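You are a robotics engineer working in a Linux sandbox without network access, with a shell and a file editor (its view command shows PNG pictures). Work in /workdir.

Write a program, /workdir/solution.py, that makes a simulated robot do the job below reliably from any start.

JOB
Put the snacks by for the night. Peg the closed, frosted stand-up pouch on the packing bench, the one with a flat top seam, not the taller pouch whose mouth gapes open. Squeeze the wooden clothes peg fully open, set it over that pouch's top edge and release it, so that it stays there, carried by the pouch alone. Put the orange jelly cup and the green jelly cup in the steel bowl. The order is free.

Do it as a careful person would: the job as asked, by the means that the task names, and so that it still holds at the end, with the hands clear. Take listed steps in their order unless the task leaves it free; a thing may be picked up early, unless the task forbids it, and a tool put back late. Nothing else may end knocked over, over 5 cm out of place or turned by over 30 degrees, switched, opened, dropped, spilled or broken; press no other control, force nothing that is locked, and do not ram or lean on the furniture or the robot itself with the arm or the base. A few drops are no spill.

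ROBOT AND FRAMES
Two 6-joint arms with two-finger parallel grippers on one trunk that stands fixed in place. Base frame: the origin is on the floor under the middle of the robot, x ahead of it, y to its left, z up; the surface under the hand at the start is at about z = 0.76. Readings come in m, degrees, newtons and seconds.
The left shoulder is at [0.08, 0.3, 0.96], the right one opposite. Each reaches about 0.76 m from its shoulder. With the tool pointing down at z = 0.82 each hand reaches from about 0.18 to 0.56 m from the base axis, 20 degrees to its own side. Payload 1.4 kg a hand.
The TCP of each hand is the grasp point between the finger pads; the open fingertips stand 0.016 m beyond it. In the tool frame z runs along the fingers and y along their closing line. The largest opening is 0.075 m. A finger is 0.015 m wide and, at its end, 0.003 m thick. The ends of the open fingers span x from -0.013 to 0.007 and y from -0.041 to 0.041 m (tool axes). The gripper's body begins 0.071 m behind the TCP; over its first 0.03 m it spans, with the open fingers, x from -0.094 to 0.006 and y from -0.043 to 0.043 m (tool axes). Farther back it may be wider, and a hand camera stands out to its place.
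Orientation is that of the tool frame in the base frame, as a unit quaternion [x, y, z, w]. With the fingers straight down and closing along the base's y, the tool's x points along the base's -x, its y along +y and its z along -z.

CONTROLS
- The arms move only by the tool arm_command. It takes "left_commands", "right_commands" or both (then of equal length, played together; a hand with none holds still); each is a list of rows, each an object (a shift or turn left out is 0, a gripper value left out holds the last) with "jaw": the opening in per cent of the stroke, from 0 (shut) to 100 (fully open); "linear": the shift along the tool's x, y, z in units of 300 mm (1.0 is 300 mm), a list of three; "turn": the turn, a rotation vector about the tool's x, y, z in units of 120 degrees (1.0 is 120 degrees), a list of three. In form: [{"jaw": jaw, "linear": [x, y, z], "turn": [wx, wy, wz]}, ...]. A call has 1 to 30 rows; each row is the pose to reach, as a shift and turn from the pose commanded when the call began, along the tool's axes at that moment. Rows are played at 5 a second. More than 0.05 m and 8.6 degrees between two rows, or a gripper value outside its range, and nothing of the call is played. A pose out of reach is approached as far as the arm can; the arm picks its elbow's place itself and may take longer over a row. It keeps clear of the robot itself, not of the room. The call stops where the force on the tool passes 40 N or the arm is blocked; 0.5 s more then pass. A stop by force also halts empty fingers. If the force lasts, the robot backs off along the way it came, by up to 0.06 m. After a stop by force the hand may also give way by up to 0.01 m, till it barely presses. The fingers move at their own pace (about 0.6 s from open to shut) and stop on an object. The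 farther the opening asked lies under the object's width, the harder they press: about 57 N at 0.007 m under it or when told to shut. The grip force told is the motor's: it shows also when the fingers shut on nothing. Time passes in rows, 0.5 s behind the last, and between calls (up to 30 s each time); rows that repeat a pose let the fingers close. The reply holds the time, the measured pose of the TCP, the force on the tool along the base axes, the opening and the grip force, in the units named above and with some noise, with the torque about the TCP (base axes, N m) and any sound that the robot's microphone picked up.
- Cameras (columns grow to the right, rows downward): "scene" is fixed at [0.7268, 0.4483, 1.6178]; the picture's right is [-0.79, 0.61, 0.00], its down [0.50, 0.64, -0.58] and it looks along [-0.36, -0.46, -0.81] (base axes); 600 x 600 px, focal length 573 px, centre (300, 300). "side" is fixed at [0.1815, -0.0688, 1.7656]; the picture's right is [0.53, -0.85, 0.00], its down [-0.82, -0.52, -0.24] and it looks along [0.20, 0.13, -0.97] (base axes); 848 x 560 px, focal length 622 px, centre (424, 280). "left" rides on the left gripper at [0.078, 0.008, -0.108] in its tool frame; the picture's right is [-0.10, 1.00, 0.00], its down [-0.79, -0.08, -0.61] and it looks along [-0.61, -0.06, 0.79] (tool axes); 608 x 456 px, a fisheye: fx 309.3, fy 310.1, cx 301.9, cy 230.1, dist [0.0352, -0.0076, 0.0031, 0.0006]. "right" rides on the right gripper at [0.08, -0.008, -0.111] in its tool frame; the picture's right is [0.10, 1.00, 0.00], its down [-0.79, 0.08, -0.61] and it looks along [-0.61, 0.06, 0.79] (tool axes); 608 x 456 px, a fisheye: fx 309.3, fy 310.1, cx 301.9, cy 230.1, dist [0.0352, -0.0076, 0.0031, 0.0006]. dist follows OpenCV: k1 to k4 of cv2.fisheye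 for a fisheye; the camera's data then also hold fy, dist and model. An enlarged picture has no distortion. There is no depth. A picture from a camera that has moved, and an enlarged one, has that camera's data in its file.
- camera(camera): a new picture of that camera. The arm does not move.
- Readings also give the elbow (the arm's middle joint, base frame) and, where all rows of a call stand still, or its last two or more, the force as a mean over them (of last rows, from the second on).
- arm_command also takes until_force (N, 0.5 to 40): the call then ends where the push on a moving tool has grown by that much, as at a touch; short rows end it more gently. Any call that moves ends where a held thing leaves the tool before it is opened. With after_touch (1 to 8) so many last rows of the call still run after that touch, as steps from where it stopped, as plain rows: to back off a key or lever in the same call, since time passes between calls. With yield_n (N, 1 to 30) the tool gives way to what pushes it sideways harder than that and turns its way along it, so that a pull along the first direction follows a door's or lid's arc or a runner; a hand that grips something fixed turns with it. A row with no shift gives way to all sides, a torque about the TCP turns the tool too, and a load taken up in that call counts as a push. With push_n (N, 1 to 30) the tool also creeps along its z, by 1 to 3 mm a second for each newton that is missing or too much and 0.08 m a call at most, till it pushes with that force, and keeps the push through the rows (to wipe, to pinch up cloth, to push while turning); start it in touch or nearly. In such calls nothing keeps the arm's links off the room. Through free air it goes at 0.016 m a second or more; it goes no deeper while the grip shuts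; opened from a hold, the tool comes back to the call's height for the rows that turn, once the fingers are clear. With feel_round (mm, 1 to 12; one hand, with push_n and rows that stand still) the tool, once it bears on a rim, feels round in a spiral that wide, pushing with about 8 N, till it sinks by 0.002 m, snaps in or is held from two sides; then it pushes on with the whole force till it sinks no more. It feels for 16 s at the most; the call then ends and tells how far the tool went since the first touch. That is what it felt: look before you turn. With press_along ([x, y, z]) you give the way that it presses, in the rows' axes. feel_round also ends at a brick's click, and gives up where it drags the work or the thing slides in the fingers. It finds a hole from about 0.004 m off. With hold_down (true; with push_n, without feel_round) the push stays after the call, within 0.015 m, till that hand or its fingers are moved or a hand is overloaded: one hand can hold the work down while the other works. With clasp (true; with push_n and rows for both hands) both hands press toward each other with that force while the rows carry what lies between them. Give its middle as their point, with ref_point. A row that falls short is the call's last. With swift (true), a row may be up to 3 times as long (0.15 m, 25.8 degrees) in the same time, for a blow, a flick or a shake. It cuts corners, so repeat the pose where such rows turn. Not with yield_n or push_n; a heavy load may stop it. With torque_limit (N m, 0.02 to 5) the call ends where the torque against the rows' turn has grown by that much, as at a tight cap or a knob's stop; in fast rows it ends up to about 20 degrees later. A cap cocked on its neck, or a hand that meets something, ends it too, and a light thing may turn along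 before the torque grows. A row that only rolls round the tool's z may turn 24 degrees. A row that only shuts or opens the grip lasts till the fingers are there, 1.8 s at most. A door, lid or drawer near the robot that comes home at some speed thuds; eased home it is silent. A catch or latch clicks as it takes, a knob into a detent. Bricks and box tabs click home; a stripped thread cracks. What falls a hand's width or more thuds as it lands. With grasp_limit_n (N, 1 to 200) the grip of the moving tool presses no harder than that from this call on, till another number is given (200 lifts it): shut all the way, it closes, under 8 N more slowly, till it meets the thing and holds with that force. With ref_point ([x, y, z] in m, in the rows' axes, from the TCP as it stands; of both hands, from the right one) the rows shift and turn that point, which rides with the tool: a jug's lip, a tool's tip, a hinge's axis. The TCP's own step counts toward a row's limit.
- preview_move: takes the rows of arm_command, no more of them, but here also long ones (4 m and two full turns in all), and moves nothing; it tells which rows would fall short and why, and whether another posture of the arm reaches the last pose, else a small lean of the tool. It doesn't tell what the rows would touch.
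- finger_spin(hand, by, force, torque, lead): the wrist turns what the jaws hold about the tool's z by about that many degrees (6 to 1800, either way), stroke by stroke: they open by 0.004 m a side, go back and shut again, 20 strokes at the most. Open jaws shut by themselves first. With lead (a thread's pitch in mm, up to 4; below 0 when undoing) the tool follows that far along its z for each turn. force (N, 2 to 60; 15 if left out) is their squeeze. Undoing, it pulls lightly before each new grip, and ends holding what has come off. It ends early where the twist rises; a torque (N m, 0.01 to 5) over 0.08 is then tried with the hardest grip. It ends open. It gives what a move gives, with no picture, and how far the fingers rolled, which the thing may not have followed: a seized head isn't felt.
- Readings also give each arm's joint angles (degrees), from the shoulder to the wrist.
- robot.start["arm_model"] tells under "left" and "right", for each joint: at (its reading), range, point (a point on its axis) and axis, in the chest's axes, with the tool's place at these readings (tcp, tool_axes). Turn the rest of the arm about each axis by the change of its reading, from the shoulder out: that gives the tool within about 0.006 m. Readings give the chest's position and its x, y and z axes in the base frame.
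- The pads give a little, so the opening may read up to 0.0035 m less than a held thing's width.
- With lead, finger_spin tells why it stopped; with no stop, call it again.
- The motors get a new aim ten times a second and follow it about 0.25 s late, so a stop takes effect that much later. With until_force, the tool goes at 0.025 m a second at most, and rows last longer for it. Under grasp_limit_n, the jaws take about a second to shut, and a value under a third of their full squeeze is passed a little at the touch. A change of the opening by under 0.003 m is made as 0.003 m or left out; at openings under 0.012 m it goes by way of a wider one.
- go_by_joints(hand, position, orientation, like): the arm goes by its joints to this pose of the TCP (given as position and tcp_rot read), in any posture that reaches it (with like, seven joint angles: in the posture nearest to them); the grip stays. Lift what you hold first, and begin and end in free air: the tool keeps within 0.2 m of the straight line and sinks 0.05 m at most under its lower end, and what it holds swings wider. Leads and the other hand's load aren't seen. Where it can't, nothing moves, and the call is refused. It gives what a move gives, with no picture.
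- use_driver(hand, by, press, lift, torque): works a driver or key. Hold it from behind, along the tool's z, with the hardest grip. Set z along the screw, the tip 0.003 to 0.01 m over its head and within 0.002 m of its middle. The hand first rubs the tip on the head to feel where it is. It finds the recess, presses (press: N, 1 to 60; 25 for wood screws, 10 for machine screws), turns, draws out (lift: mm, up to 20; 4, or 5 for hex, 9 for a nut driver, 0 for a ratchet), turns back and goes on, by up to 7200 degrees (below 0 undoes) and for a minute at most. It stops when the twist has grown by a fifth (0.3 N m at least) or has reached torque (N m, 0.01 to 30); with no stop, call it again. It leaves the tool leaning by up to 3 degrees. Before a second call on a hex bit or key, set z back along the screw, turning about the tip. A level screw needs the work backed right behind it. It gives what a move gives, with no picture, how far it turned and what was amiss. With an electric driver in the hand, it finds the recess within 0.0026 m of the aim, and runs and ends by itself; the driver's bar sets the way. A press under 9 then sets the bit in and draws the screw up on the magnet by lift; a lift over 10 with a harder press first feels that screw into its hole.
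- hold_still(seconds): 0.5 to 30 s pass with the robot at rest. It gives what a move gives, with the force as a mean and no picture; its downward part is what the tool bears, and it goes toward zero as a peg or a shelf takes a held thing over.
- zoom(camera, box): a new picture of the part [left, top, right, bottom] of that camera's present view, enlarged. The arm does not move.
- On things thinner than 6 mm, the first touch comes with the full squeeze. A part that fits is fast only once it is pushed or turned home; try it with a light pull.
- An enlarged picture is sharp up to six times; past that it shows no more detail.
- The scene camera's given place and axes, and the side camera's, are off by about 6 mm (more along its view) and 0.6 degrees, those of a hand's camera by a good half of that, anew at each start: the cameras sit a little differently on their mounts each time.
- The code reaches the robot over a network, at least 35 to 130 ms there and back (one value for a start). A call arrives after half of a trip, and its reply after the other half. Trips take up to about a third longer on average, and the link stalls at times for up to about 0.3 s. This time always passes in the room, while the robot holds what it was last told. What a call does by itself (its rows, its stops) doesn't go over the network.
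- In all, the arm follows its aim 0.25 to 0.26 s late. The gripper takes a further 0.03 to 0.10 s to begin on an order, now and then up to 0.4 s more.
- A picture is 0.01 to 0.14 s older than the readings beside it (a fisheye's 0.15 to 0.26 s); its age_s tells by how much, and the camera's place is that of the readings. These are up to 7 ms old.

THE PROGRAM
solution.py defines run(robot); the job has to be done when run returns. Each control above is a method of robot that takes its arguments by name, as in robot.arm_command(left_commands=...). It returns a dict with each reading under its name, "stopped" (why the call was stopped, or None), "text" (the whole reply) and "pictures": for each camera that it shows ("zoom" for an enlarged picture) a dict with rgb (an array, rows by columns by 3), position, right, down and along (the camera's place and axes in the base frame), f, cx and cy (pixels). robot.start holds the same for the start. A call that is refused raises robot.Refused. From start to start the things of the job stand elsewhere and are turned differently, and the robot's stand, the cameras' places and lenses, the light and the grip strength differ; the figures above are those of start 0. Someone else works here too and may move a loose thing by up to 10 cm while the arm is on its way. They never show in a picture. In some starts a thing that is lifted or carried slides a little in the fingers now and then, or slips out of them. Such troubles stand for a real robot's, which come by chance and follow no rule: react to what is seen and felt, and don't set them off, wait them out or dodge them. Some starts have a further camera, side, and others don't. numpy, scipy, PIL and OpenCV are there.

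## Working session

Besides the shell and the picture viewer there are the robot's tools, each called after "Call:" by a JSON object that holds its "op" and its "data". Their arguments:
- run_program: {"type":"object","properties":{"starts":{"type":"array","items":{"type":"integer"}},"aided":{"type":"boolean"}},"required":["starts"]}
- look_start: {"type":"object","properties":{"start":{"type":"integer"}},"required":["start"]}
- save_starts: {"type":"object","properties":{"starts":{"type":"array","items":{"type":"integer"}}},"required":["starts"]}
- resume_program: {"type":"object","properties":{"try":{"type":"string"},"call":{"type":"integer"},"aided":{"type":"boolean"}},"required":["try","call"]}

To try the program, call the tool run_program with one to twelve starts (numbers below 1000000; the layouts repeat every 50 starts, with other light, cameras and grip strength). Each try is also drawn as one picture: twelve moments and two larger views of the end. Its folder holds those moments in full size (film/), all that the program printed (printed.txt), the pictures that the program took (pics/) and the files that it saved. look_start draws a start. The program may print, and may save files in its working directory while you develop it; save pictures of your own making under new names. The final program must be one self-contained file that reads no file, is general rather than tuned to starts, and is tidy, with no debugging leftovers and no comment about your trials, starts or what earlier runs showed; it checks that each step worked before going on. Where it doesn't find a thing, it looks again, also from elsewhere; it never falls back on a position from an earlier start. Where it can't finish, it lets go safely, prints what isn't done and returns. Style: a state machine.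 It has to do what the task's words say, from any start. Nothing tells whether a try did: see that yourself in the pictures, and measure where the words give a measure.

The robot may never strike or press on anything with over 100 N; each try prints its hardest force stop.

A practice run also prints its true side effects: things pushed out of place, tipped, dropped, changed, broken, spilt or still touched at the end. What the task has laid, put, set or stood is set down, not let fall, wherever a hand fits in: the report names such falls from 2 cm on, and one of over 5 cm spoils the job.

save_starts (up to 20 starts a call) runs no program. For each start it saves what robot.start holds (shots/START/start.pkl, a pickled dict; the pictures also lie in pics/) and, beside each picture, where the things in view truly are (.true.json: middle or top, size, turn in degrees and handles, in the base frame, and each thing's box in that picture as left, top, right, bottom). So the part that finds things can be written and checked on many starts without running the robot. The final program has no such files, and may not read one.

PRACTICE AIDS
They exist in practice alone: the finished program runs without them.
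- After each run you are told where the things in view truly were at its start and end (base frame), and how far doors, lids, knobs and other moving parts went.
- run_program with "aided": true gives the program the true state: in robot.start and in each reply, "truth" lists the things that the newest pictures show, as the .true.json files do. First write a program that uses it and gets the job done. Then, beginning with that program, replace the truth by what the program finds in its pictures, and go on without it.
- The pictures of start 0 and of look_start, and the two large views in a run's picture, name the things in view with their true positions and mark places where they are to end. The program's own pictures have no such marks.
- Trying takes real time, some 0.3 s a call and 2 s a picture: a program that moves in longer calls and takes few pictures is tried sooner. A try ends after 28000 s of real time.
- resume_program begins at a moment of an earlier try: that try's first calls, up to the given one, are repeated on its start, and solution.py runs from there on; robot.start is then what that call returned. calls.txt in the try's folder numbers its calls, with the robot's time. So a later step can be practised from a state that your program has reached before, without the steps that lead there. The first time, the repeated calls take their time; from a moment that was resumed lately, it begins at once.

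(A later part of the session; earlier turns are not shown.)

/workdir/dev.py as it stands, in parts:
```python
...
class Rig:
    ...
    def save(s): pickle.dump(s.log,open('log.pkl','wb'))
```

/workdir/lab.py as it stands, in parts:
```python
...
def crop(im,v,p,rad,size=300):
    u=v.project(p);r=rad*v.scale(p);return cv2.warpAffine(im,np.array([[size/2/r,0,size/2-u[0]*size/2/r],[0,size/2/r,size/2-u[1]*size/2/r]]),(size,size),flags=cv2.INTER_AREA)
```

Call:
{"op": "run_program", "data": {"starts": [47,48,49,431891,398234,543690,648372,95905,680915,513785]}}

```text
start 47: the program ran to its end; ended at 408 s after 234 calls; force stops 0; side effects: none; picture: runs/131_start47/film.png
truly, at the start (base frame, m): clothes peg jaw middle [0.321, 0.066, 0.769], turned to -0.0 degrees (shut 0.0, open 12.0); clothes peg middle [0.317, 0.069, 0.763], turned -33.0 degrees; green wafer roll pouch middle [0.511, 0.138, 0.84], turned 76.0 degrees; jelly cup middle [0.346, 0.32, 0.771], turned 97.0 degrees; steel mixing bowl middle [0.536, -0.158, 0.805], turned -165.0 degrees; jelly cup middle [0.344, -0.013, 0.771], turned 115.0 degrees; sealer timer dial middle [0.561, -0.365, 0.791], turned to 0.0 degrees (shut 0.0, open 240.0); memo pad middle [0.579, 0.33, 0.764], turned -110.0 degrees; clear wrapper middle [0.621, 0.361, 0.76], its own corners [[0.588, 0.399, 0.76], [0.58, 0.33, 0.76], [0.655, 0.322, 0.76], [0.662, 0.391, 0.76]], 100% lying open; sealer arm middle [0.713, -0.37, 0.902], turned to -0.0 degrees (shut 0.0, open 20.0); heat sealer middle [0.73, -0.37, 0.809], turned -90.0 degrees; tea carton flap middle [0.727, 0.212, 0.768], turned to 52.0 degrees (shut 0.0, open 88.0); foil tea packet middle [0.795, 0.217, 0.77], turned 94.0 degrees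; tea carton middle [0.793, 0.217, 0.772], turned 94.0 degrees
truly, at the end (base frame, m): clothes peg jaw middle [0.501, 0.115, 0.949], turned to 5.7 degrees (shut 0.0, open 12.0); clothes peg middle [0.508, 0.114, 0.954], turned -79.0 degrees; green wafer roll pouch middle [0.511, 0.138, 0.84], turned 75.0 degrees; jelly cup middle [0.536, -0.179, 0.775], turned 146.0 degrees; steel mixing bowl middle [0.536, -0.158, 0.805], turned -165.0 degrees; jelly cup middle [0.518, -0.146, 0.775], turned 45.0 degrees; sealer timer dial middle [0.561, -0.365, 0.791], turned to 0.0 degrees (shut 0.0, open 240.0); memo pad middle [0.579, 0.33, 0.764], turned -110.0 degrees; sealer arm middle [0.713, -0.37, 0.902], turned to -0.0 degrees (shut 0.0, open 20.0); clear wrapper middle [0.621, 0.361, 0.76], its own corners [[0.588, 0.399, 0.76], [0.58, 0.33, 0.76], [0.655, 0.322, 0.76], [0.662, 0.391, 0.76]], 100% lying open
truly, parts that move: clothes peg jaw turns from 0 (shut) to 12 (open) degrees: -0 at the start, -0 to 12 on the way, 5.7 at the end; sealer timer dial turns from 0 (shut) to 240 (open) degrees: 0 at the start, 0 to 0 on the way, 0 at the end; sealer arm turns from 0 (shut) to 20 (open) degrees: -0 at the start, -0 to -0 on the way, -0 at the end; tea carton flap turns from 0 (shut) to 88 (open) degrees: 52 at the start, 52 to 52 on the way, 52 at the end
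All done.

start 48: the program ran to its end; ended at 377 s after 216 calls; force stops 0; side effects: none; picture: runs/131_start48/film.png
truly, at the start (base frame, m): clothes peg jaw middle [0.361, -0.074, 0.769], turned to -0.0 degrees (shut 0.0, open 12.0); clothes peg middle [0.36, -0.069, 0.763], turned -74.0 degrees; green wafer roll pouch middle [0.581, 0.069, 0.84], turned -162.0 degrees; jelly cup middle [0.481, 0.204, 0.771], turned -16.0 degrees; steel mixing bowl middle [0.741, -0.162, 0.805], turned -63.0 degrees; jelly cup middle [0.365, -0.19, 0.771], turned 93.0 degrees; sealer timer dial middle [0.561, -0.415, 0.791], turned to 0.0 degrees (shut 0.0, open 240.0); memo pad middle [0.579, 0.28, 0.764], turned -110.0 degrees; clear wrapper middle [0.621, 0.311, 0.76], its own corners [[0.588, 0.349, 0.76], [0.58, 0.28, 0.76], [0.655, 0.272, 0.76], [0.662, 0.341, 0.76]], 100% lying open; sealer arm middle [0.713, -0.42, 0.902], turned to -0.0 degrees (shut 0.0, open 20.0); heat sealer middle [0.73, -0.42, 0.809], turned -90.0 degrees; tea carton flap middle [0.727, 0.162, 0.768], turned to 52.0 degrees (shut 0.0, open 88.0); foil tea packet middle [0.795, 0.167, 0.77], turned 94.0 degrees; tea carton middle [0.793, 0.167, 0.772], turned 94.0 degrees
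truly, at the end (base frame, m): clothes peg jaw middle [0.569, 0.056, 0.948], turned to 7.3 degrees (shut 0.0, open 12.0); clothes peg middle [0.568, 0.062, 0.953], turned 167.0 degrees; green wafer roll pouch middle [0.581, 0.069, 0.84], turned -160.0 degrees; jelly cup middle [0.758, -0.181, 0.775], turned 12.0 degrees; steel mixing bowl middle [0.741, -0.162, 0.805], turned -63.0 degrees; jelly cup middle [0.756, -0.142, 0.775], turned 72.0 degrees; sealer timer dial middle [0.561, -0.415, 0.791], turned to 0.0 degrees (shut 0.0, open 240.0); memo pad middle [0.579, 0.28, 0.764], turned -110.0 degrees; clear wrapper middle [0.621, 0.311, 0.76], its own corners [[0.588, 0.349, 0.76], [0.58, 0.28, 0.76], [0.655, 0.272, 0.76], [0.662, 0.341, 0.76]], 100% lying open; sealer arm middle [0.713, -0.42, 0.902], turned to -0.0 degrees (shut 0.0, open 20.0)
truly, parts that move: clothes peg jaw turns from 0 (shut) to 12 (open) degrees: -0 at the start, -0 to 12 on the way, 7.3 at the end; sealer timer dial turns from 0 (shut) to 240 (open) degrees: 0 at the start, 0 to 0 on the way, 0 at the end; sealer arm turns from 0 (shut) to 20 (open) degrees: -0 at the start, -0 to -0 on the way, -0 at the end; tea carton flap turns from 0 (shut) to 88 (open) degrees: 52 at the start, 52 to 52 on the way, 52 at the end
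All done.

start 49: the program ran to its end; ended at 612 s after 328 calls; force stops 0; side effects: none; picture: runs/131_start49/film.png
truly, at the start (base frame, m): clothes peg jaw middle [0.344, 0.015, 0.769], turned to -0.0 degrees (shut 0.0, open 12.0); clothes peg middle [0.344, 0.01, 0.763], turned 95.0 degrees; green wafer roll pouch middle [0.496, 0.18, 0.84], turned -133.0 degrees; jelly cup middle [0.313, 0.297, 0.771], turned -91.0 degrees; steel mixing bowl middle [0.614, -0.08, 0.805], turned 142.0 degrees; jelly cup middle [0.402, -0.019, 0.771], turned -28.0 degrees; sealer timer dial middle [0.561, -0.365, 0.791], turned to 0.0 degrees (shut 0.0, open 240.0); memo pad middle [0.579, 0.33, 0.764], turned -110.0 degrees; clear wrapper middle [0.621, 0.361, 0.76], its own corners [[0.588, 0.399, 0.76], [0.58, 0.33, 0.76], [0.655, 0.322, 0.76], [0.662, 0.391, 0.76]], 100% lying open; sealer arm middle [0.713, -0.37, 0.902], turned to -0.0 degrees (shut 0.0, open 20.0); heat sealer middle [0.73, -0.37, 0.809], turned -90.0 degrees; tea carton flap middle [0.727, 0.212, 0.768], turned to 52.0 degrees (shut 0.0, open 88.0); foil tea packet middle [0.795, 0.217, 0.77], turned 94.0 degrees; tea carton middle [0.793, 0.217, 0.772], turned 94.0 degrees
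truly, at the end (base frame, m): clothes peg jaw middle [0.478, 0.161, 0.949], turned to 7.2 degrees (shut 0.0, open 12.0); clothes peg middle [0.484, 0.157, 0.953], turned -132.0 degrees; green wafer roll pouch middle [0.496, 0.18, 0.84], turned -133.0 degrees; jelly cup middle [0.617, -0.098, 0.775], turned -113.0 degrees; steel mixing bowl middle [0.614, -0.08, 0.805], turned 142.0 degrees; jelly cup middle [0.587, -0.074, 0.775], turned -29.0 degrees; sealer timer dial middle [0.561, -0.365, 0.791], turned to 0.0 degrees (shut 0.0, open 240.0); memo pad middle [0.579, 0.33, 0.764], turned -110.0 degrees; sealer arm middle [0.713, -0.37, 0.902], turned to -0.0 degrees (shut 0.0, open 20.0); clear wrapper middle [0.621, 0.361, 0.76], its own corners [[0.588, 0.399, 0.76], [0.58, 0.33, 0.76], [0.655, 0.322, 0.76], [0.662, 0.391, 0.76]], 100% lying open
truly, parts that move: clothes peg jaw turns from 0 (shut) to 12 (open) degrees: -0 at the start, -0 to 12 on the way, 7.2 at the end; sealer timer dial turns from 0 (shut) to 240 (open) degrees: 0 at the start, 0 to 0 on the way, 0 at the end; sealer arm turns from 0 (shut) to 20 (open) degrees: -0 at the start, -0 to -0 on the way, -0 at the end; tea carton flap turns from 0 (shut) to 88 (open) degrees: 52 at the start, 52 to 52 on the way, 52 at the end
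All done.

start 431891: the program ran to its end; ended at 634 s after 300 calls; force stops 0; side effects: none; picture: runs/131_start431891/film.png
truly, at the start (base frame, m): clothes peg jaw middle [0.373, 0.071, 0.769], turned to -0.0 degrees (shut 0.0, open 12.0); clothes peg middle [0.37, 0.067, 0.763], turned 52.0 degrees; green wafer roll pouch middle [0.643, 0.122, 0.84], turned 87.0 degrees; jelly cup middle [0.429, 0.181, 0.771], turned -20.0 degrees; steel mixing bowl middle [0.677, -0.125, 0.805], turned 97.0 degrees; jelly cup middle [0.379, -0.17, 0.771], turned 93.0 degrees; sealer timer dial middle [0.561, -0.415, 0.791], turned to 0.0 degrees (shut 0.0, open 240.0); memo pad middle [0.579, 0.28, 0.764], turned -110.0 degrees; clear wrapper middle [0.621, 0.311, 0.76], its own corners [[0.588, 0.349, 0.76], [0.58, 0.28, 0.76], [0.655, 0.272, 0.76], [0.662, 0.341, 0.76]], 100% lying open; sealer arm middle [0.713, -0.42, 0.902], turned to -0.0 degrees (shut 0.0, open 20.0); heat sealer middle [0.73, -0.42, 0.809], turned -90.0 degrees; tea carton flap middle [0.727, 0.162, 0.768], turned to 52.0 degrees (shut 0.0, open 88.0); foil tea packet middle [0.795, 0.167, 0.77], turned 94.0 degrees; tea carton middle [0.793, 0.167, 0.772], turned 94.0 degrees
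truly, at the end (base frame, m): clothes peg jaw middle [0.639, 0.138, 0.949], turned to 6.7 degrees (shut 0.0, open 12.0); clothes peg middle [0.646, 0.136, 0.955], turned 65.0 degrees; green wafer roll pouch middle [0.648, 0.122, 0.84], turned 88.0 degrees; jelly cup middle [0.673, -0.102, 0.775], turned -95.0 degrees; steel mixing bowl middle [0.677, -0.125, 0.805], turned 97.0 degrees; jelly cup middle [0.689, -0.148, 0.775], turned 112.0 degrees; sealer timer dial middle [0.561, -0.415, 0.791], turned to 0.0 degrees (shut 0.0, open 240.0); memo pad middle [0.579, 0.28, 0.764], turned -110.0 degrees; clear wrapper middle [0.621, 0.311, 0.76], its own corners [[0.588, 0.349, 0.76], [0.58, 0.28, 0.76], [0.655, 0.272, 0.76], [0.662, 0.341, 0.76]], 100% lying open; sealer arm middle [0.713, -0.42, 0.902], turned to -0.0 degrees (shut 0.0, open 20.0)
truly, parts that move: clothes peg jaw turns from 0 (shut) to 12 (open) degrees: -0 at the start, -0 to 12 on the way, 6.7 at the end; sealer timer dial turns from 0 (shut) to 240 (open) degrees: 0 at the start, 0 to 0 on the way, 0 at the end; sealer arm turns from 0 (shut) to 20 (open) degrees: -0 at the start, -0 to -0 on the way, -0 at the end; tea carton flap turns from 0 (shut) to 88 (open) degrees: 52 at the start, 52 to 52 on the way, 52 at the end
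close_in: the right arm cannot reach
inspect: the top of the pouch is out of reach
All done.

start 398234: the program ran to its end; ended at 403 s after 221 calls; force stops 0; side effects: none; picture: runs/131_start398234/film.png
truly, at the start (base frame, m): clothes peg jaw middle [0.378, 0.07, 0.769], turned to -0.0 degrees (shut 0.0, open 12.0); clothes peg middle [0.381, 0.074, 0.763], turned -127.0 degrees; green wafer roll pouch middle [0.468, 0.113, 0.84], turned 92.0 degrees; jelly cup middle [0.399, 0.22, 0.771], turned -155.0 degrees; steel mixing bowl middle [0.601, -0.183, 0.805], turned 152.0 degrees; jelly cup middle [0.306, -0.198, 0.771], turned -94.0 degrees; sealer timer dial middle [0.561, -0.365, 0.791], turned to 0.0 degrees (shut 0.0, open 240.0); memo pad middle [0.579, 0.33, 0.764], turned -110.0 degrees; clear wrapper middle [0.621, 0.361, 0.76], its own corners [[0.588, 0.399, 0.76], [0.58, 0.33, 0.76], [0.655, 0.322, 0.76], [0.662, 0.391, 0.76]], 100% lying open; sealer arm middle [0.713, -0.37, 0.902], turned to -0.0 degrees (shut 0.0, open 20.0); heat sealer middle [0.73, -0.37, 0.809], turned -90.0 degrees; tea carton flap middle [0.727, 0.212, 0.768], turned to 52.0 degrees (shut 0.0, open 88.0); foil tea packet middle [0.795, 0.217, 0.77], turned 94.0 degrees; tea carton middle [0.793, 0.217, 0.772], turned 94.0 degrees
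truly, at the end (base frame, m): clothes peg jaw middle [0.465, 0.096, 0.948], turned to 6.8 degrees (shut 0.0, open 12.0); clothes peg middle [0.471, 0.096, 0.953], turned 1.0 degrees; green wafer roll pouch middle [0.468, 0.113, 0.84], turned 91.0 degrees; jelly cup middle [0.589, -0.186, 0.785], turned -145.0 degrees; steel mixing bowl middle [0.601, -0.183, 0.805], turned 152.0 degrees; jelly cup middle [0.584, -0.164, 0.775], turned -158.0 degrees; sealer timer dial middle [0.561, -0.365, 0.791], turned to 0.0 degrees (shut 0.0, open 240.0); memo pad middle [0.579, 0.33, 0.764], turned -110.0 degrees; sealer arm middle [0.713, -0.37, 0.902], turned to -0.0 degrees (shut 0.0, open 20.0); clear wrapper middle [0.621, 0.361, 0.76], its own corners [[0.588, 0.399, 0.76], [0.58, 0.33, 0.76], [0.655, 0.322, 0.76], [0.662, 0.391, 0.76]], 100% lying open
truly, parts that move: clothes peg jaw turns from 0 (shut) to 12 (open) degrees: -0 at the start, -0 to 12 on the way, 6.8 at the end; sealer timer dial turns from 0 (shut) to 240 (open) degrees: 0 at the start, 0 to 0 on the way, 0 at the end; sealer arm turns from 0 (shut) to 20 (open) degrees: -0 at the start, -0 to -0 on the way, -0 at the end; tea carton flap turns from 0 (shut) to 88 (open) degrees: 52 at the start, 52 to 52 on the way, 52 at the end
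All done.

start 543690: the program ran to its end; ended at 423 s after 226 calls; force stops 0; side effects: none; picture: runs/131_start543690/film.png
truly, at the start (base frame, m): clothes peg jaw middle [0.295, 0.114, 0.769], turned to -0.0 degrees (shut 0.0, open 12.0); clothes peg middle [0.29, 0.113, 0.763], turned 10.0 degrees; green wafer roll pouch middle [0.559, 0.189, 0.84], turned -30.0 degrees; jelly cup middle [0.369, 0.253, 0.771], turned 36.0 degrees; steel mixing bowl middle [0.547, -0.178, 0.805], turned -27.0 degrees; jelly cup middle [0.276, -0.108, 0.771], turned -52.0 degrees; sealer timer dial middle [0.511, -0.365, 0.791], turned to 0.0 degrees (shut 0.0, open 240.0); memo pad middle [0.529, 0.33, 0.764], turned -110.0 degrees; clear wrapper middle [0.571, 0.361, 0.76], its own corners [[0.538, 0.399, 0.76], [0.53, 0.33, 0.76], [0.605, 0.322, 0.76], [0.612, 0.391, 0.76]], 100% lying open; sealer arm middle [0.663, -0.37, 0.902], turned to -0.0 degrees (shut 0.0, open 20.0); heat sealer middle [0.68, -0.37, 0.809], turned -90.0 degrees; tea carton flap middle [0.677, 0.212, 0.768], turned to 52.0 degrees (shut 0.0, open 88.0); foil tea packet middle [0.745, 0.217, 0.77], turned 94.0 degrees; tea carton middle [0.743, 0.217, 0.772], turned 94.0 degrees; spiral biscuit middle [0.807, 0.437, 0.777], turned 137.0 degrees; spiral biscuit middle [0.802, 0.463, 0.791], turned 128.0 degrees
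truly, at the end (base frame, m): clothes peg jaw middle [0.54, 0.196, 0.949], turned to 6.5 degrees (shut 0.0, open 12.0); clothes peg middle [0.543, 0.202, 0.953], turned 76.0 degrees; green wafer roll pouch middle [0.559, 0.189, 0.84], turned -30.0 degrees; jelly cup middle [0.551, -0.203, 0.775], turned -11.0 degrees; steel mixing bowl middle [0.547, -0.178, 0.805], turned -27.0 degrees; jelly cup middle [0.537, -0.163, 0.775], turned -129.0 degrees; sealer timer dial middle [0.511, -0.365, 0.791], turned to 0.0 degrees (shut 0.0, open 240.0); memo pad middle [0.529, 0.33, 0.764], turned -110.0 degrees; sealer arm middle [0.663, -0.37, 0.902], turned to -0.0 degrees (shut 0.0, open 20.0); clear wrapper middle [0.571, 0.361, 0.76], its own corners [[0.538, 0.399, 0.76], [0.53, 0.33, 0.76], [0.605, 0.322, 0.76], [0.612, 0.391, 0.76]], 100% lying open; heat sealer middle [0.68, -0.37, 0.809], turned -90.0 degrees; tea carton flap middle [0.677, 0.212, 0.768], turned to 52.0 degrees (shut 0.0, open 88.0)
truly, parts that move: clothes peg jaw turns from 0 (shut) to 12 (open) degrees: -0 at the start, -0 to 12 on the way, 6.5 at the end; sealer timer dial turns from 0 (shut) to 240 (open) degrees: 0 at the start, 0 to 0 on the way, 0 at the end; sealer arm turns from 0 (shut) to 20 (open) degrees: -0 at the start, -0 to -0 on the way, -0 at the end; tea carton flap turns from 0 (shut) to 88 (open) degrees: 52 at the start, 52 to 52 on the way, 52 at the end
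All done.

start 648372: the program ran to its end; ended at 391 s after 209 calls; force stops 0; side effects: none; picture: runs/131_start648372/film.png
truly, at the start (base frame, m): clothes peg jaw middle [0.4, -0.084, 0.769], turned to -0.0 degrees (shut 0.0, open 12.0); clothes peg middle [0.396, -0.082, 0.763], turned -23.0 degrees; green wafer roll pouch middle [0.604, 0.025, 0.84], turned -121.0 degrees; jelly cup middle [0.292, -0.01, 0.771], turned 32.0 degrees; steel mixing bowl middle [0.658, -0.204, 0.805], turned 42.0 degrees; jelly cup middle [0.244, -0.189, 0.771], turned -96.0 degrees; memo pad middle [0.529, 0.23, 0.764], turned -110.0 degrees; clear wrapper middle [0.571, 0.261, 0.76], its own corners [[0.538, 0.299, 0.76], [0.53, 0.23, 0.76], [0.605, 0.222, 0.76], [0.612, 0.291, 0.76]], 100% lying open; sealer timer dial middle [0.511, -0.465, 0.791], turned to 0.0 degrees (shut 0.0, open 240.0); sealer arm middle [0.663, -0.47, 0.902], turned to -0.0 degrees (shut 0.0, open 20.0); heat sealer middle [0.68, -0.47, 0.809], turned -90.0 degrees; tea carton flap middle [0.677, 0.112, 0.768], turned to 52.0 degrees (shut 0.0, open 88.0); tea carton middle [0.743, 0.117, 0.772], turned 94.0 degrees; spiral biscuit middle [0.802, 0.363, 0.791], turned 128.0 degrees; spiral biscuit middle [0.801, 0.36, 0.778], turned -111.0 degrees; spiral biscuit middle [0.807, 0.337, 0.777], turned 137.0 degrees
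truly, at the end (base frame, m): clothes peg jaw middle [0.592, 0.004, 0.949], turned to 7.2 degrees (shut 0.0, open 12.0); clothes peg middle [0.599, 0.001, 0.953], turned -122.0 degrees; green wafer roll pouch middle [0.604, 0.025, 0.84], turned -120.0 degrees; jelly cup middle [0.647, -0.184, 0.775], turned -26.0 degrees; steel mixing bowl middle [0.658, -0.204, 0.805], turned 42.0 degrees; jelly cup middle [0.653, -0.224, 0.775], turned -159.0 degrees; sealer timer dial middle [0.511, -0.465, 0.791], turned to 0.0 degrees (shut 0.0, open 240.0); memo pad middle [0.529, 0.23, 0.764], turned -110.0 degrees; sealer arm middle [0.663, -0.47, 0.902], turned to -0.0 degrees (shut 0.0, open 20.0); clear wrapper middle [0.571, 0.261, 0.76], its own corners [[0.538, 0.299, 0.76], [0.53, 0.23, 0.76], [0.605, 0.222, 0.76], [0.612, 0.291, 0.76]], 100% lying open; heat sealer middle [0.68, -0.47, 0.809], turned -90.0 degrees
truly, parts that move: clothes peg jaw turns from 0 (shut) to 12 (open) degrees: -0 at the start, -0 to 12 on the way, 7.2 at the end; sealer timer dial turns from 0 (shut) to 240 (open) degrees: 0 at the start, 0 to 0 on the way, 0 at the end; sealer arm turns from 0 (shut) to 20 (open) degrees: -0 at the start, -0 to -0 on the way, -0 at the end; tea carton flap turns from 0 (shut) to 88 (open) degrees: 52 at the start, 52 to 52 on the way, 52 at the end
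All done.

start 95905: the program ran to its end; ended at 411 s after 206 calls; force stops 0; side effects: none; picture: runs/131_start95905/film.png
truly, at the start (base frame, m): clothes peg jaw middle [0.472, 0.031, 0.769], turned to -0.0 degrees (shut 0.0, open 12.0); clothes peg middle [0.467, 0.03, 0.763], turned 18.0 degrees; green wafer roll pouch middle [0.61, 0.075, 0.84], turned 132.0 degrees; jelly cup middle [0.316, 0.002, 0.771], turned 41.0 degrees; steel mixing bowl middle [0.714, -0.252, 0.805], turned 11.0 degrees; jelly cup middle [0.326, -0.157, 0.771], turned -146.0 degrees; memo pad middle [0.579, 0.23, 0.764], turned -110.0 degrees; sealer timer dial middle [0.561, -0.465, 0.791], turned to 0.0 degrees (shut 0.0, open 240.0); clear wrapper middle [0.621, 0.261, 0.76], its own corners [[0.588, 0.299, 0.76], [0.58, 0.23, 0.76], [0.655, 0.222, 0.76], [0.662, 0.291, 0.76]], 100% lying open; sealer arm middle [0.713, -0.47, 0.902], turned to -0.0 degrees (shut 0.0, open 20.0); heat sealer middle [0.73, -0.47, 0.809], turned -90.0 degrees; tea carton flap middle [0.727, 0.112, 0.768], turned to 52.0 degrees (shut 0.0, open 88.0)
truly, at the end (base frame, m): clothes peg jaw middle [0.593, 0.083, 0.948], turned to 7.4 degrees (shut 0.0, open 12.0); clothes peg middle [0.597, 0.087, 0.953], turned 49.0 degrees; green wafer roll pouch middle [0.611, 0.076, 0.84], turned 134.0 degrees; jelly cup middle [0.714, -0.231, 0.775], turned -24.0 degrees; steel mixing bowl middle [0.714, -0.252, 0.805], turned 11.0 degrees; jelly cup middle [0.716, -0.277, 0.775], turned -155.0 degrees; sealer timer dial middle [0.561, -0.465, 0.791], turned to 0.0 degrees (shut 0.0, open 240.0); memo pad middle [0.579, 0.23, 0.764], turned -110.0 degrees; clear wrapper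 middle [0.621, 0.261, 0.76], its own corners [[0.588, 0.299, 0.76], [0.58, 0.23, 0.76], [0.655, 0.222, 0.76], [0.662, 0.291, 0.76]], 100% lying open; sealer arm middle [0.713, -0.47, 0.902], turned to -0.0 degrees (shut 0.0, open 20.0)
truly, parts that move: clothes peg jaw turns from 0 (shut) to 12 (open) degrees: -0 at the start, -0 to 12 on the way, 7.4 at the end; sealer timer dial turns from 0 (shut) to 240 (open) degrees: 0 at the start, 0 to 0 on the way, 0 at the end; sealer arm turns from 0 (shut) to 20 (open) degrees: -0 at the start, -0 to -0 on the way, -0 at the end; tea carton flap turns from 0 (shut) to 88 (open) degrees: 52 at the start, 52 to 52 on the way, 52 at the end
All done.

start 680915: the program ran to its end; ended at 453 s after 248 calls; force stops 0; side effects: none; picture: runs/131_start680915/film.png
truly, at the start (base frame, m): clothes peg jaw middle [0.395, -0.043, 0.769], turned to -0.0 degrees (shut 0.0, open 12.0); clothes peg middle [0.4, -0.044, 0.763], turned 172.0 degrees; green wafer roll pouch middle [0.597, 0.082, 0.84], turned 99.0 degrees; jelly cup middle [0.346, 0.289, 0.771], turned 157.0 degrees; steel mixing bowl middle [0.67, -0.193, 0.805], turned 73.0 degrees; jelly cup middle [0.266, -0.139, 0.771], turned 14.0 degrees; memo pad middle [0.529, 0.28, 0.764], turned -110.0 degrees; sealer timer dial middle [0.511, -0.415, 0.791], turned to 0.0 degrees (shut 0.0, open 240.0); clear wrapper middle [0.571, 0.311, 0.76], its own corners [[0.538, 0.349, 0.76], [0.53, 0.28, 0.76], [0.605, 0.272, 0.76], [0.612, 0.341, 0.76]], 100% lying open; sealer arm middle [0.663, -0.42, 0.902], turned to -0.0 degrees (shut 0.0, open 20.0); heat sealer middle [0.68, -0.42, 0.809], turned -90.0 degrees; tea carton flap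 middle [0.677, 0.162, 0.768], turned to 52.0 degrees (shut 0.0, open 88.0); foil tea packet middle [0.745, 0.167, 0.77], turned 94.0 degrees; tea carton middle [0.743, 0.167, 0.772], turned 94.0 degrees; spiral biscuit middle [0.802, 0.413, 0.791], turned 128.0 degrees; spiral biscuit middle [0.807, 0.387, 0.777], turned 137.0 degrees
truly, at the end (base frame, m): clothes peg jaw middle [0.584, 0.106, 0.948], turned to 7.2 degrees (shut 0.0, open 12.0); clothes peg middle [0.59, 0.107, 0.954], turned 10.0 degrees; green wafer roll pouch middle [0.597, 0.082, 0.84], turned 100.0 degrees; jelly cup middle [0.67, -0.17, 0.775], turned 61.0 degrees; steel mixing bowl middle [0.67, -0.193, 0.805], turned 73.0 degrees; jelly cup middle [0.667, -0.213, 0.775], turned -33.0 degrees; sealer timer dial middle [0.511, -0.415, 0.791], turned to 0.0 degrees (shut 0.0, open 240.0); memo pad middle [0.529, 0.28, 0.764], turned -110.0 degrees; sealer arm middle [0.663, -0.42, 0.902], turned to -0.0 degrees (shut 0.0, open 20.0); clear wrapper middle [0.571, 0.311, 0.76], its own corners [[0.538, 0.349, 0.76], [0.53, 0.28, 0.76], [0.605, 0.272, 0.76], [0.612, 0.341, 0.76]], 100% lying open; heat sealer middle [0.68, -0.42, 0.809], turned -90.0 degrees
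truly, parts that move: clothes peg jaw turns from 0 (shut) to 12 (open) degrees: -0 at the start, -0 to 12 on the way, 7.2 at the end; sealer timer dial turns from 0 (shut) to 240 (open) degrees: 0 at the start, 0 to 0 on the way, 0 at the end; sealer arm turns from 0 (shut) to 20 (open) degrees: -0 at the start, -0 to -0 on the way, -0 at the end; tea carton flap turns from 0 (shut) to 88 (open) degrees: 52 at the start, 52 to 52 on the way, 52 at the end
close_in: the peg is not where it was
All done.

start 513785: the program ran to its end; ended at 427 s after 244 calls; force stops 0; side effects: none; picture: runs/131_start513785/film.png
truly, at the start (base frame, m): clothes peg jaw middle [0.373, 0.02, 0.769], turned to -0.0 degrees (shut 0.0, open 12.0); clothes peg middle [0.374, 0.015, 0.763], turned 102.0 degrees; green wafer roll pouch middle [0.625, 0.135, 0.84], turned 31.0 degrees; jelly cup middle [0.374, 0.346, 0.771], turned 59.0 degrees; steel mixing bowl middle [0.721, -0.069, 0.805], turned 121.0 degrees; jelly cup middle [0.385, -0.076, 0.771], turned -95.0 degrees; sealer timer dial middle [0.561, -0.365, 0.791], turned to 0.0 degrees (shut 0.0, open 240.0); memo pad middle [0.579, 0.33, 0.764], turned -110.0 degrees; clear wrapper middle [0.621, 0.361, 0.76], its own corners [[0.588, 0.399, 0.76], [0.58, 0.33, 0.76], [0.655, 0.322, 0.76], [0.662, 0.391, 0.76]], 100% lying open; sealer arm middle [0.713, -0.37, 0.902], turned to -0.0 degrees (shut 0.0, open 20.0); heat sealer middle [0.73, -0.37, 0.809], turned -90.0 degrees; tea carton flap middle [0.727, 0.212, 0.768], turned to 52.0 degrees (shut 0.0, open 88.0); foil tea packet middle [0.795, 0.217, 0.77], turned 94.0 degrees; tea carton middle [0.793, 0.217, 0.772], turned 94.0 degrees
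truly, at the end (base frame, m): clothes peg jaw middle [0.62, 0.129, 0.949], turned to 6.5 degrees (shut 0.0, open 12.0); clothes peg middle [0.617, 0.135, 0.954], turned -154.0 degrees; green wafer roll pouch middle [0.625, 0.135, 0.84], turned 31.0 degrees; jelly cup middle [0.744, -0.087, 0.778], turned 16.0 degrees; steel mixing bowl middle [0.721, -0.069, 0.805], turned 121.0 degrees; jelly cup middle [0.725, -0.044, 0.775], turned -149.0 degrees; sealer timer dial middle [0.561, -0.365, 0.791], turned to 0.0 degrees (shut 0.0, open 240.0); memo pad middle [0.579, 0.33, 0.764], turned -110.0 degrees; sealer arm middle [0.713, -0.37, 0.902], turned to -0.0 degrees (shut 0.0, open 20.0); clear wrapper middle [0.621, 0.361, 0.76], its own corners [[0.588, 0.399, 0.76], [0.58, 0.33, 0.76], [0.655, 0.322, 0.76], [0.662, 0.391, 0.76]], 100% lying open
truly, parts that move: clothes peg jaw turns from 0 (shut) to 12 (open) degrees: -0 at the start, -0 to 12 on the way, 6.5 at the end; sealer timer dial turns from 0 (shut) to 240 (open) degrees: 0 at the start, 0 to 0 on the way, 0 at the end; sealer arm turns from 0 (shut) to 20 (open) degrees: -0 at the start, -0 to -0 on the way, -0 at the end; tea carton flap turns from 0 (shut) to 88 (open) degrees: 52 at the start, 52 to 52 on the way, 52 at the end
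hover: the left arm cannot reach
All done.
```

View /workdir/runs/131_start398234/film.png

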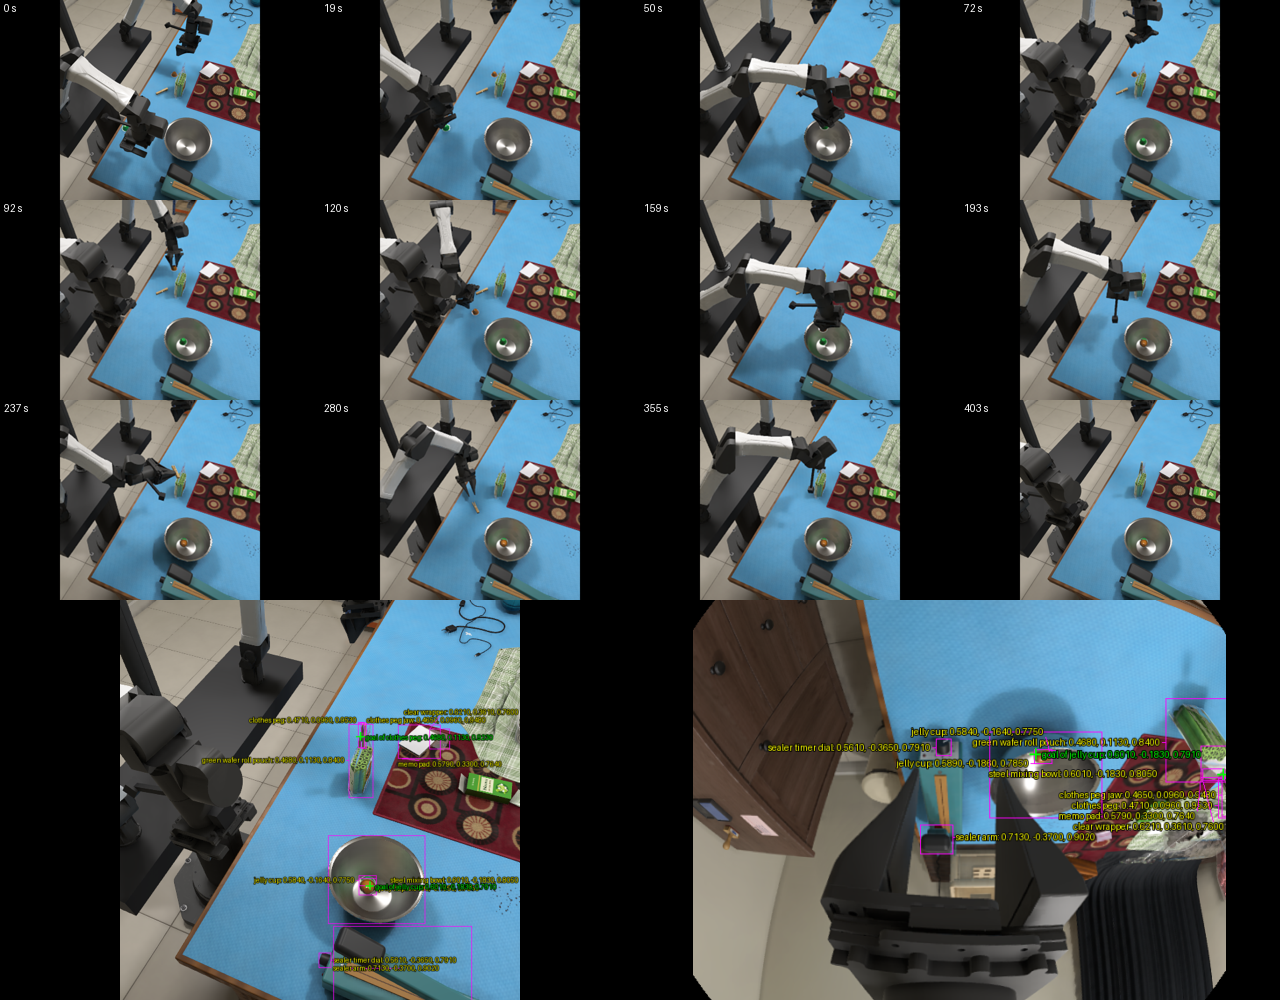

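```bash
cd /workdir; python3 - <<'EOF'
from PIL import Image, ImageDraw
starts=[47,48,49,431891,398234,543690,648372,95905,680915,513785]
out=Image.new('RGB',(2000,800))
for k,s in enumerate(starts):
    im=Image.open(f'runs/131_start{s}/film.png').convert('RGB').crop((120,600,520,1000))
    ImageDraw.Draw(im).text((4,4),str(s),fill='white')
    out.paste(im,(400*(k%5),400*(k//5)))
out.save('v/ends131.png')
EOF
cmp solution.py final_130.py && echo same; grep -n "open(\|pickle\|truth\|todo.txt\|imwrite\|\.save(" solution.py | grep -v "squeeze_open(" ; grep -n "^import\|^from" solution.py; python3 lint.py | grep -v "no doc"
```

```text
same
5:import itertools
6:import operator
8:import cv2
9:import numpy as np
10:from scipy.ndimage import binary_fill_holes, map_coordinates
11:from scipy.optimize import least_squares
12:from scipy.spatial.transform import Rotation
[]
undefined set()
```

View /workdir/v/ends131.png

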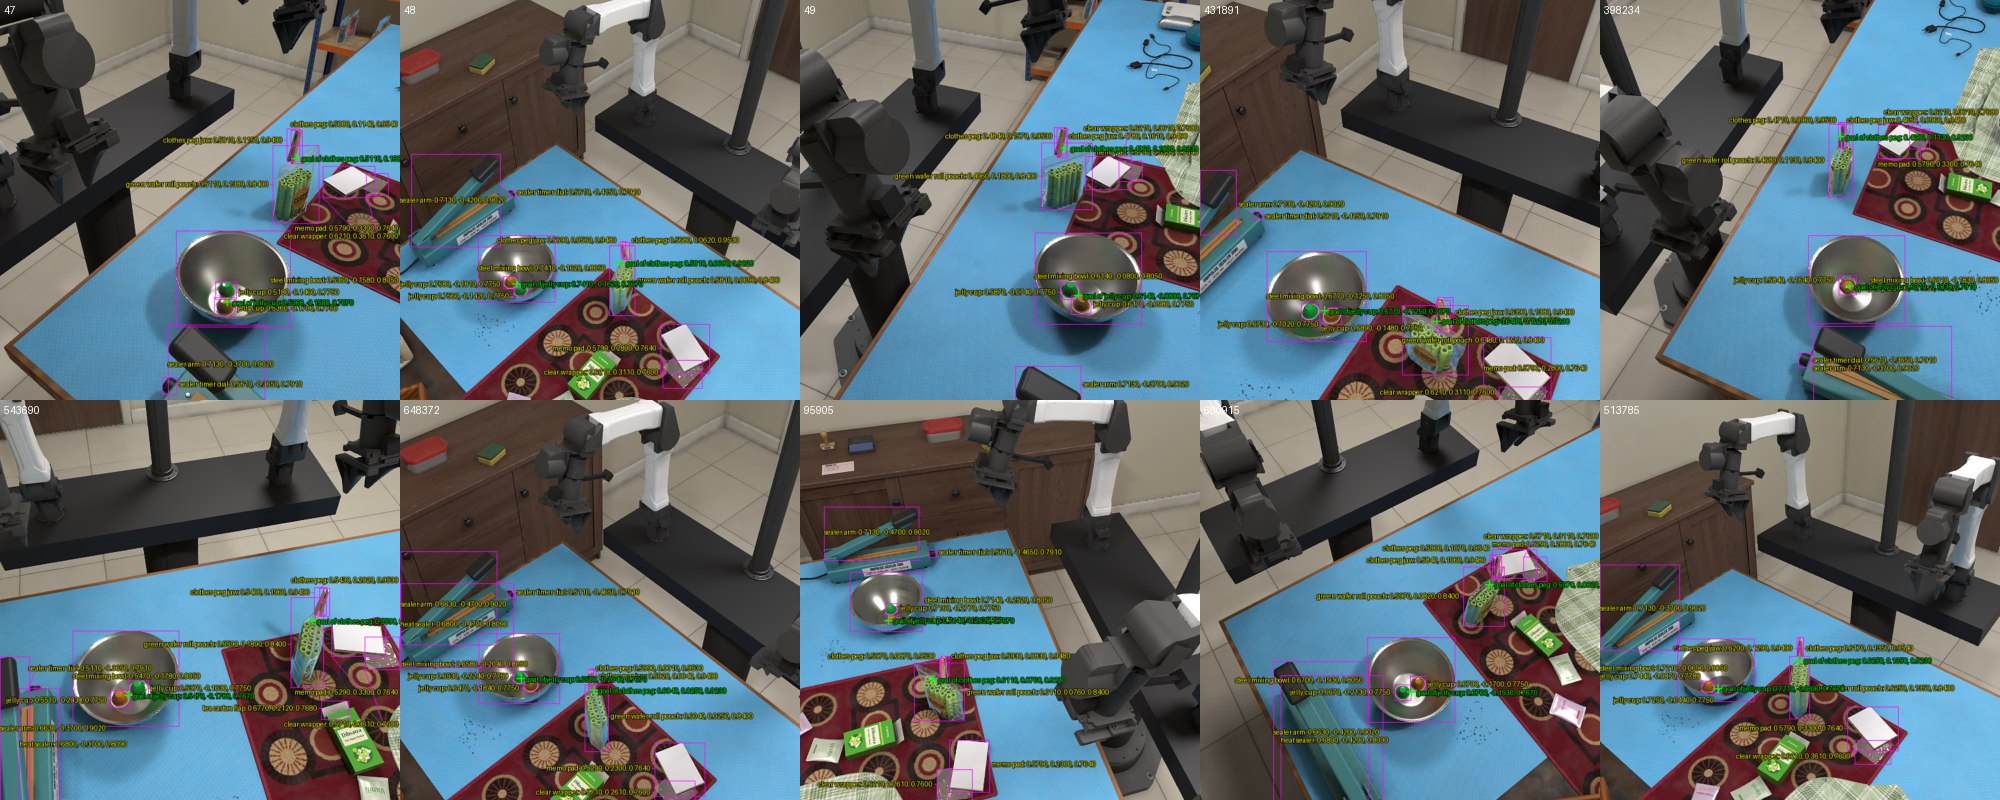

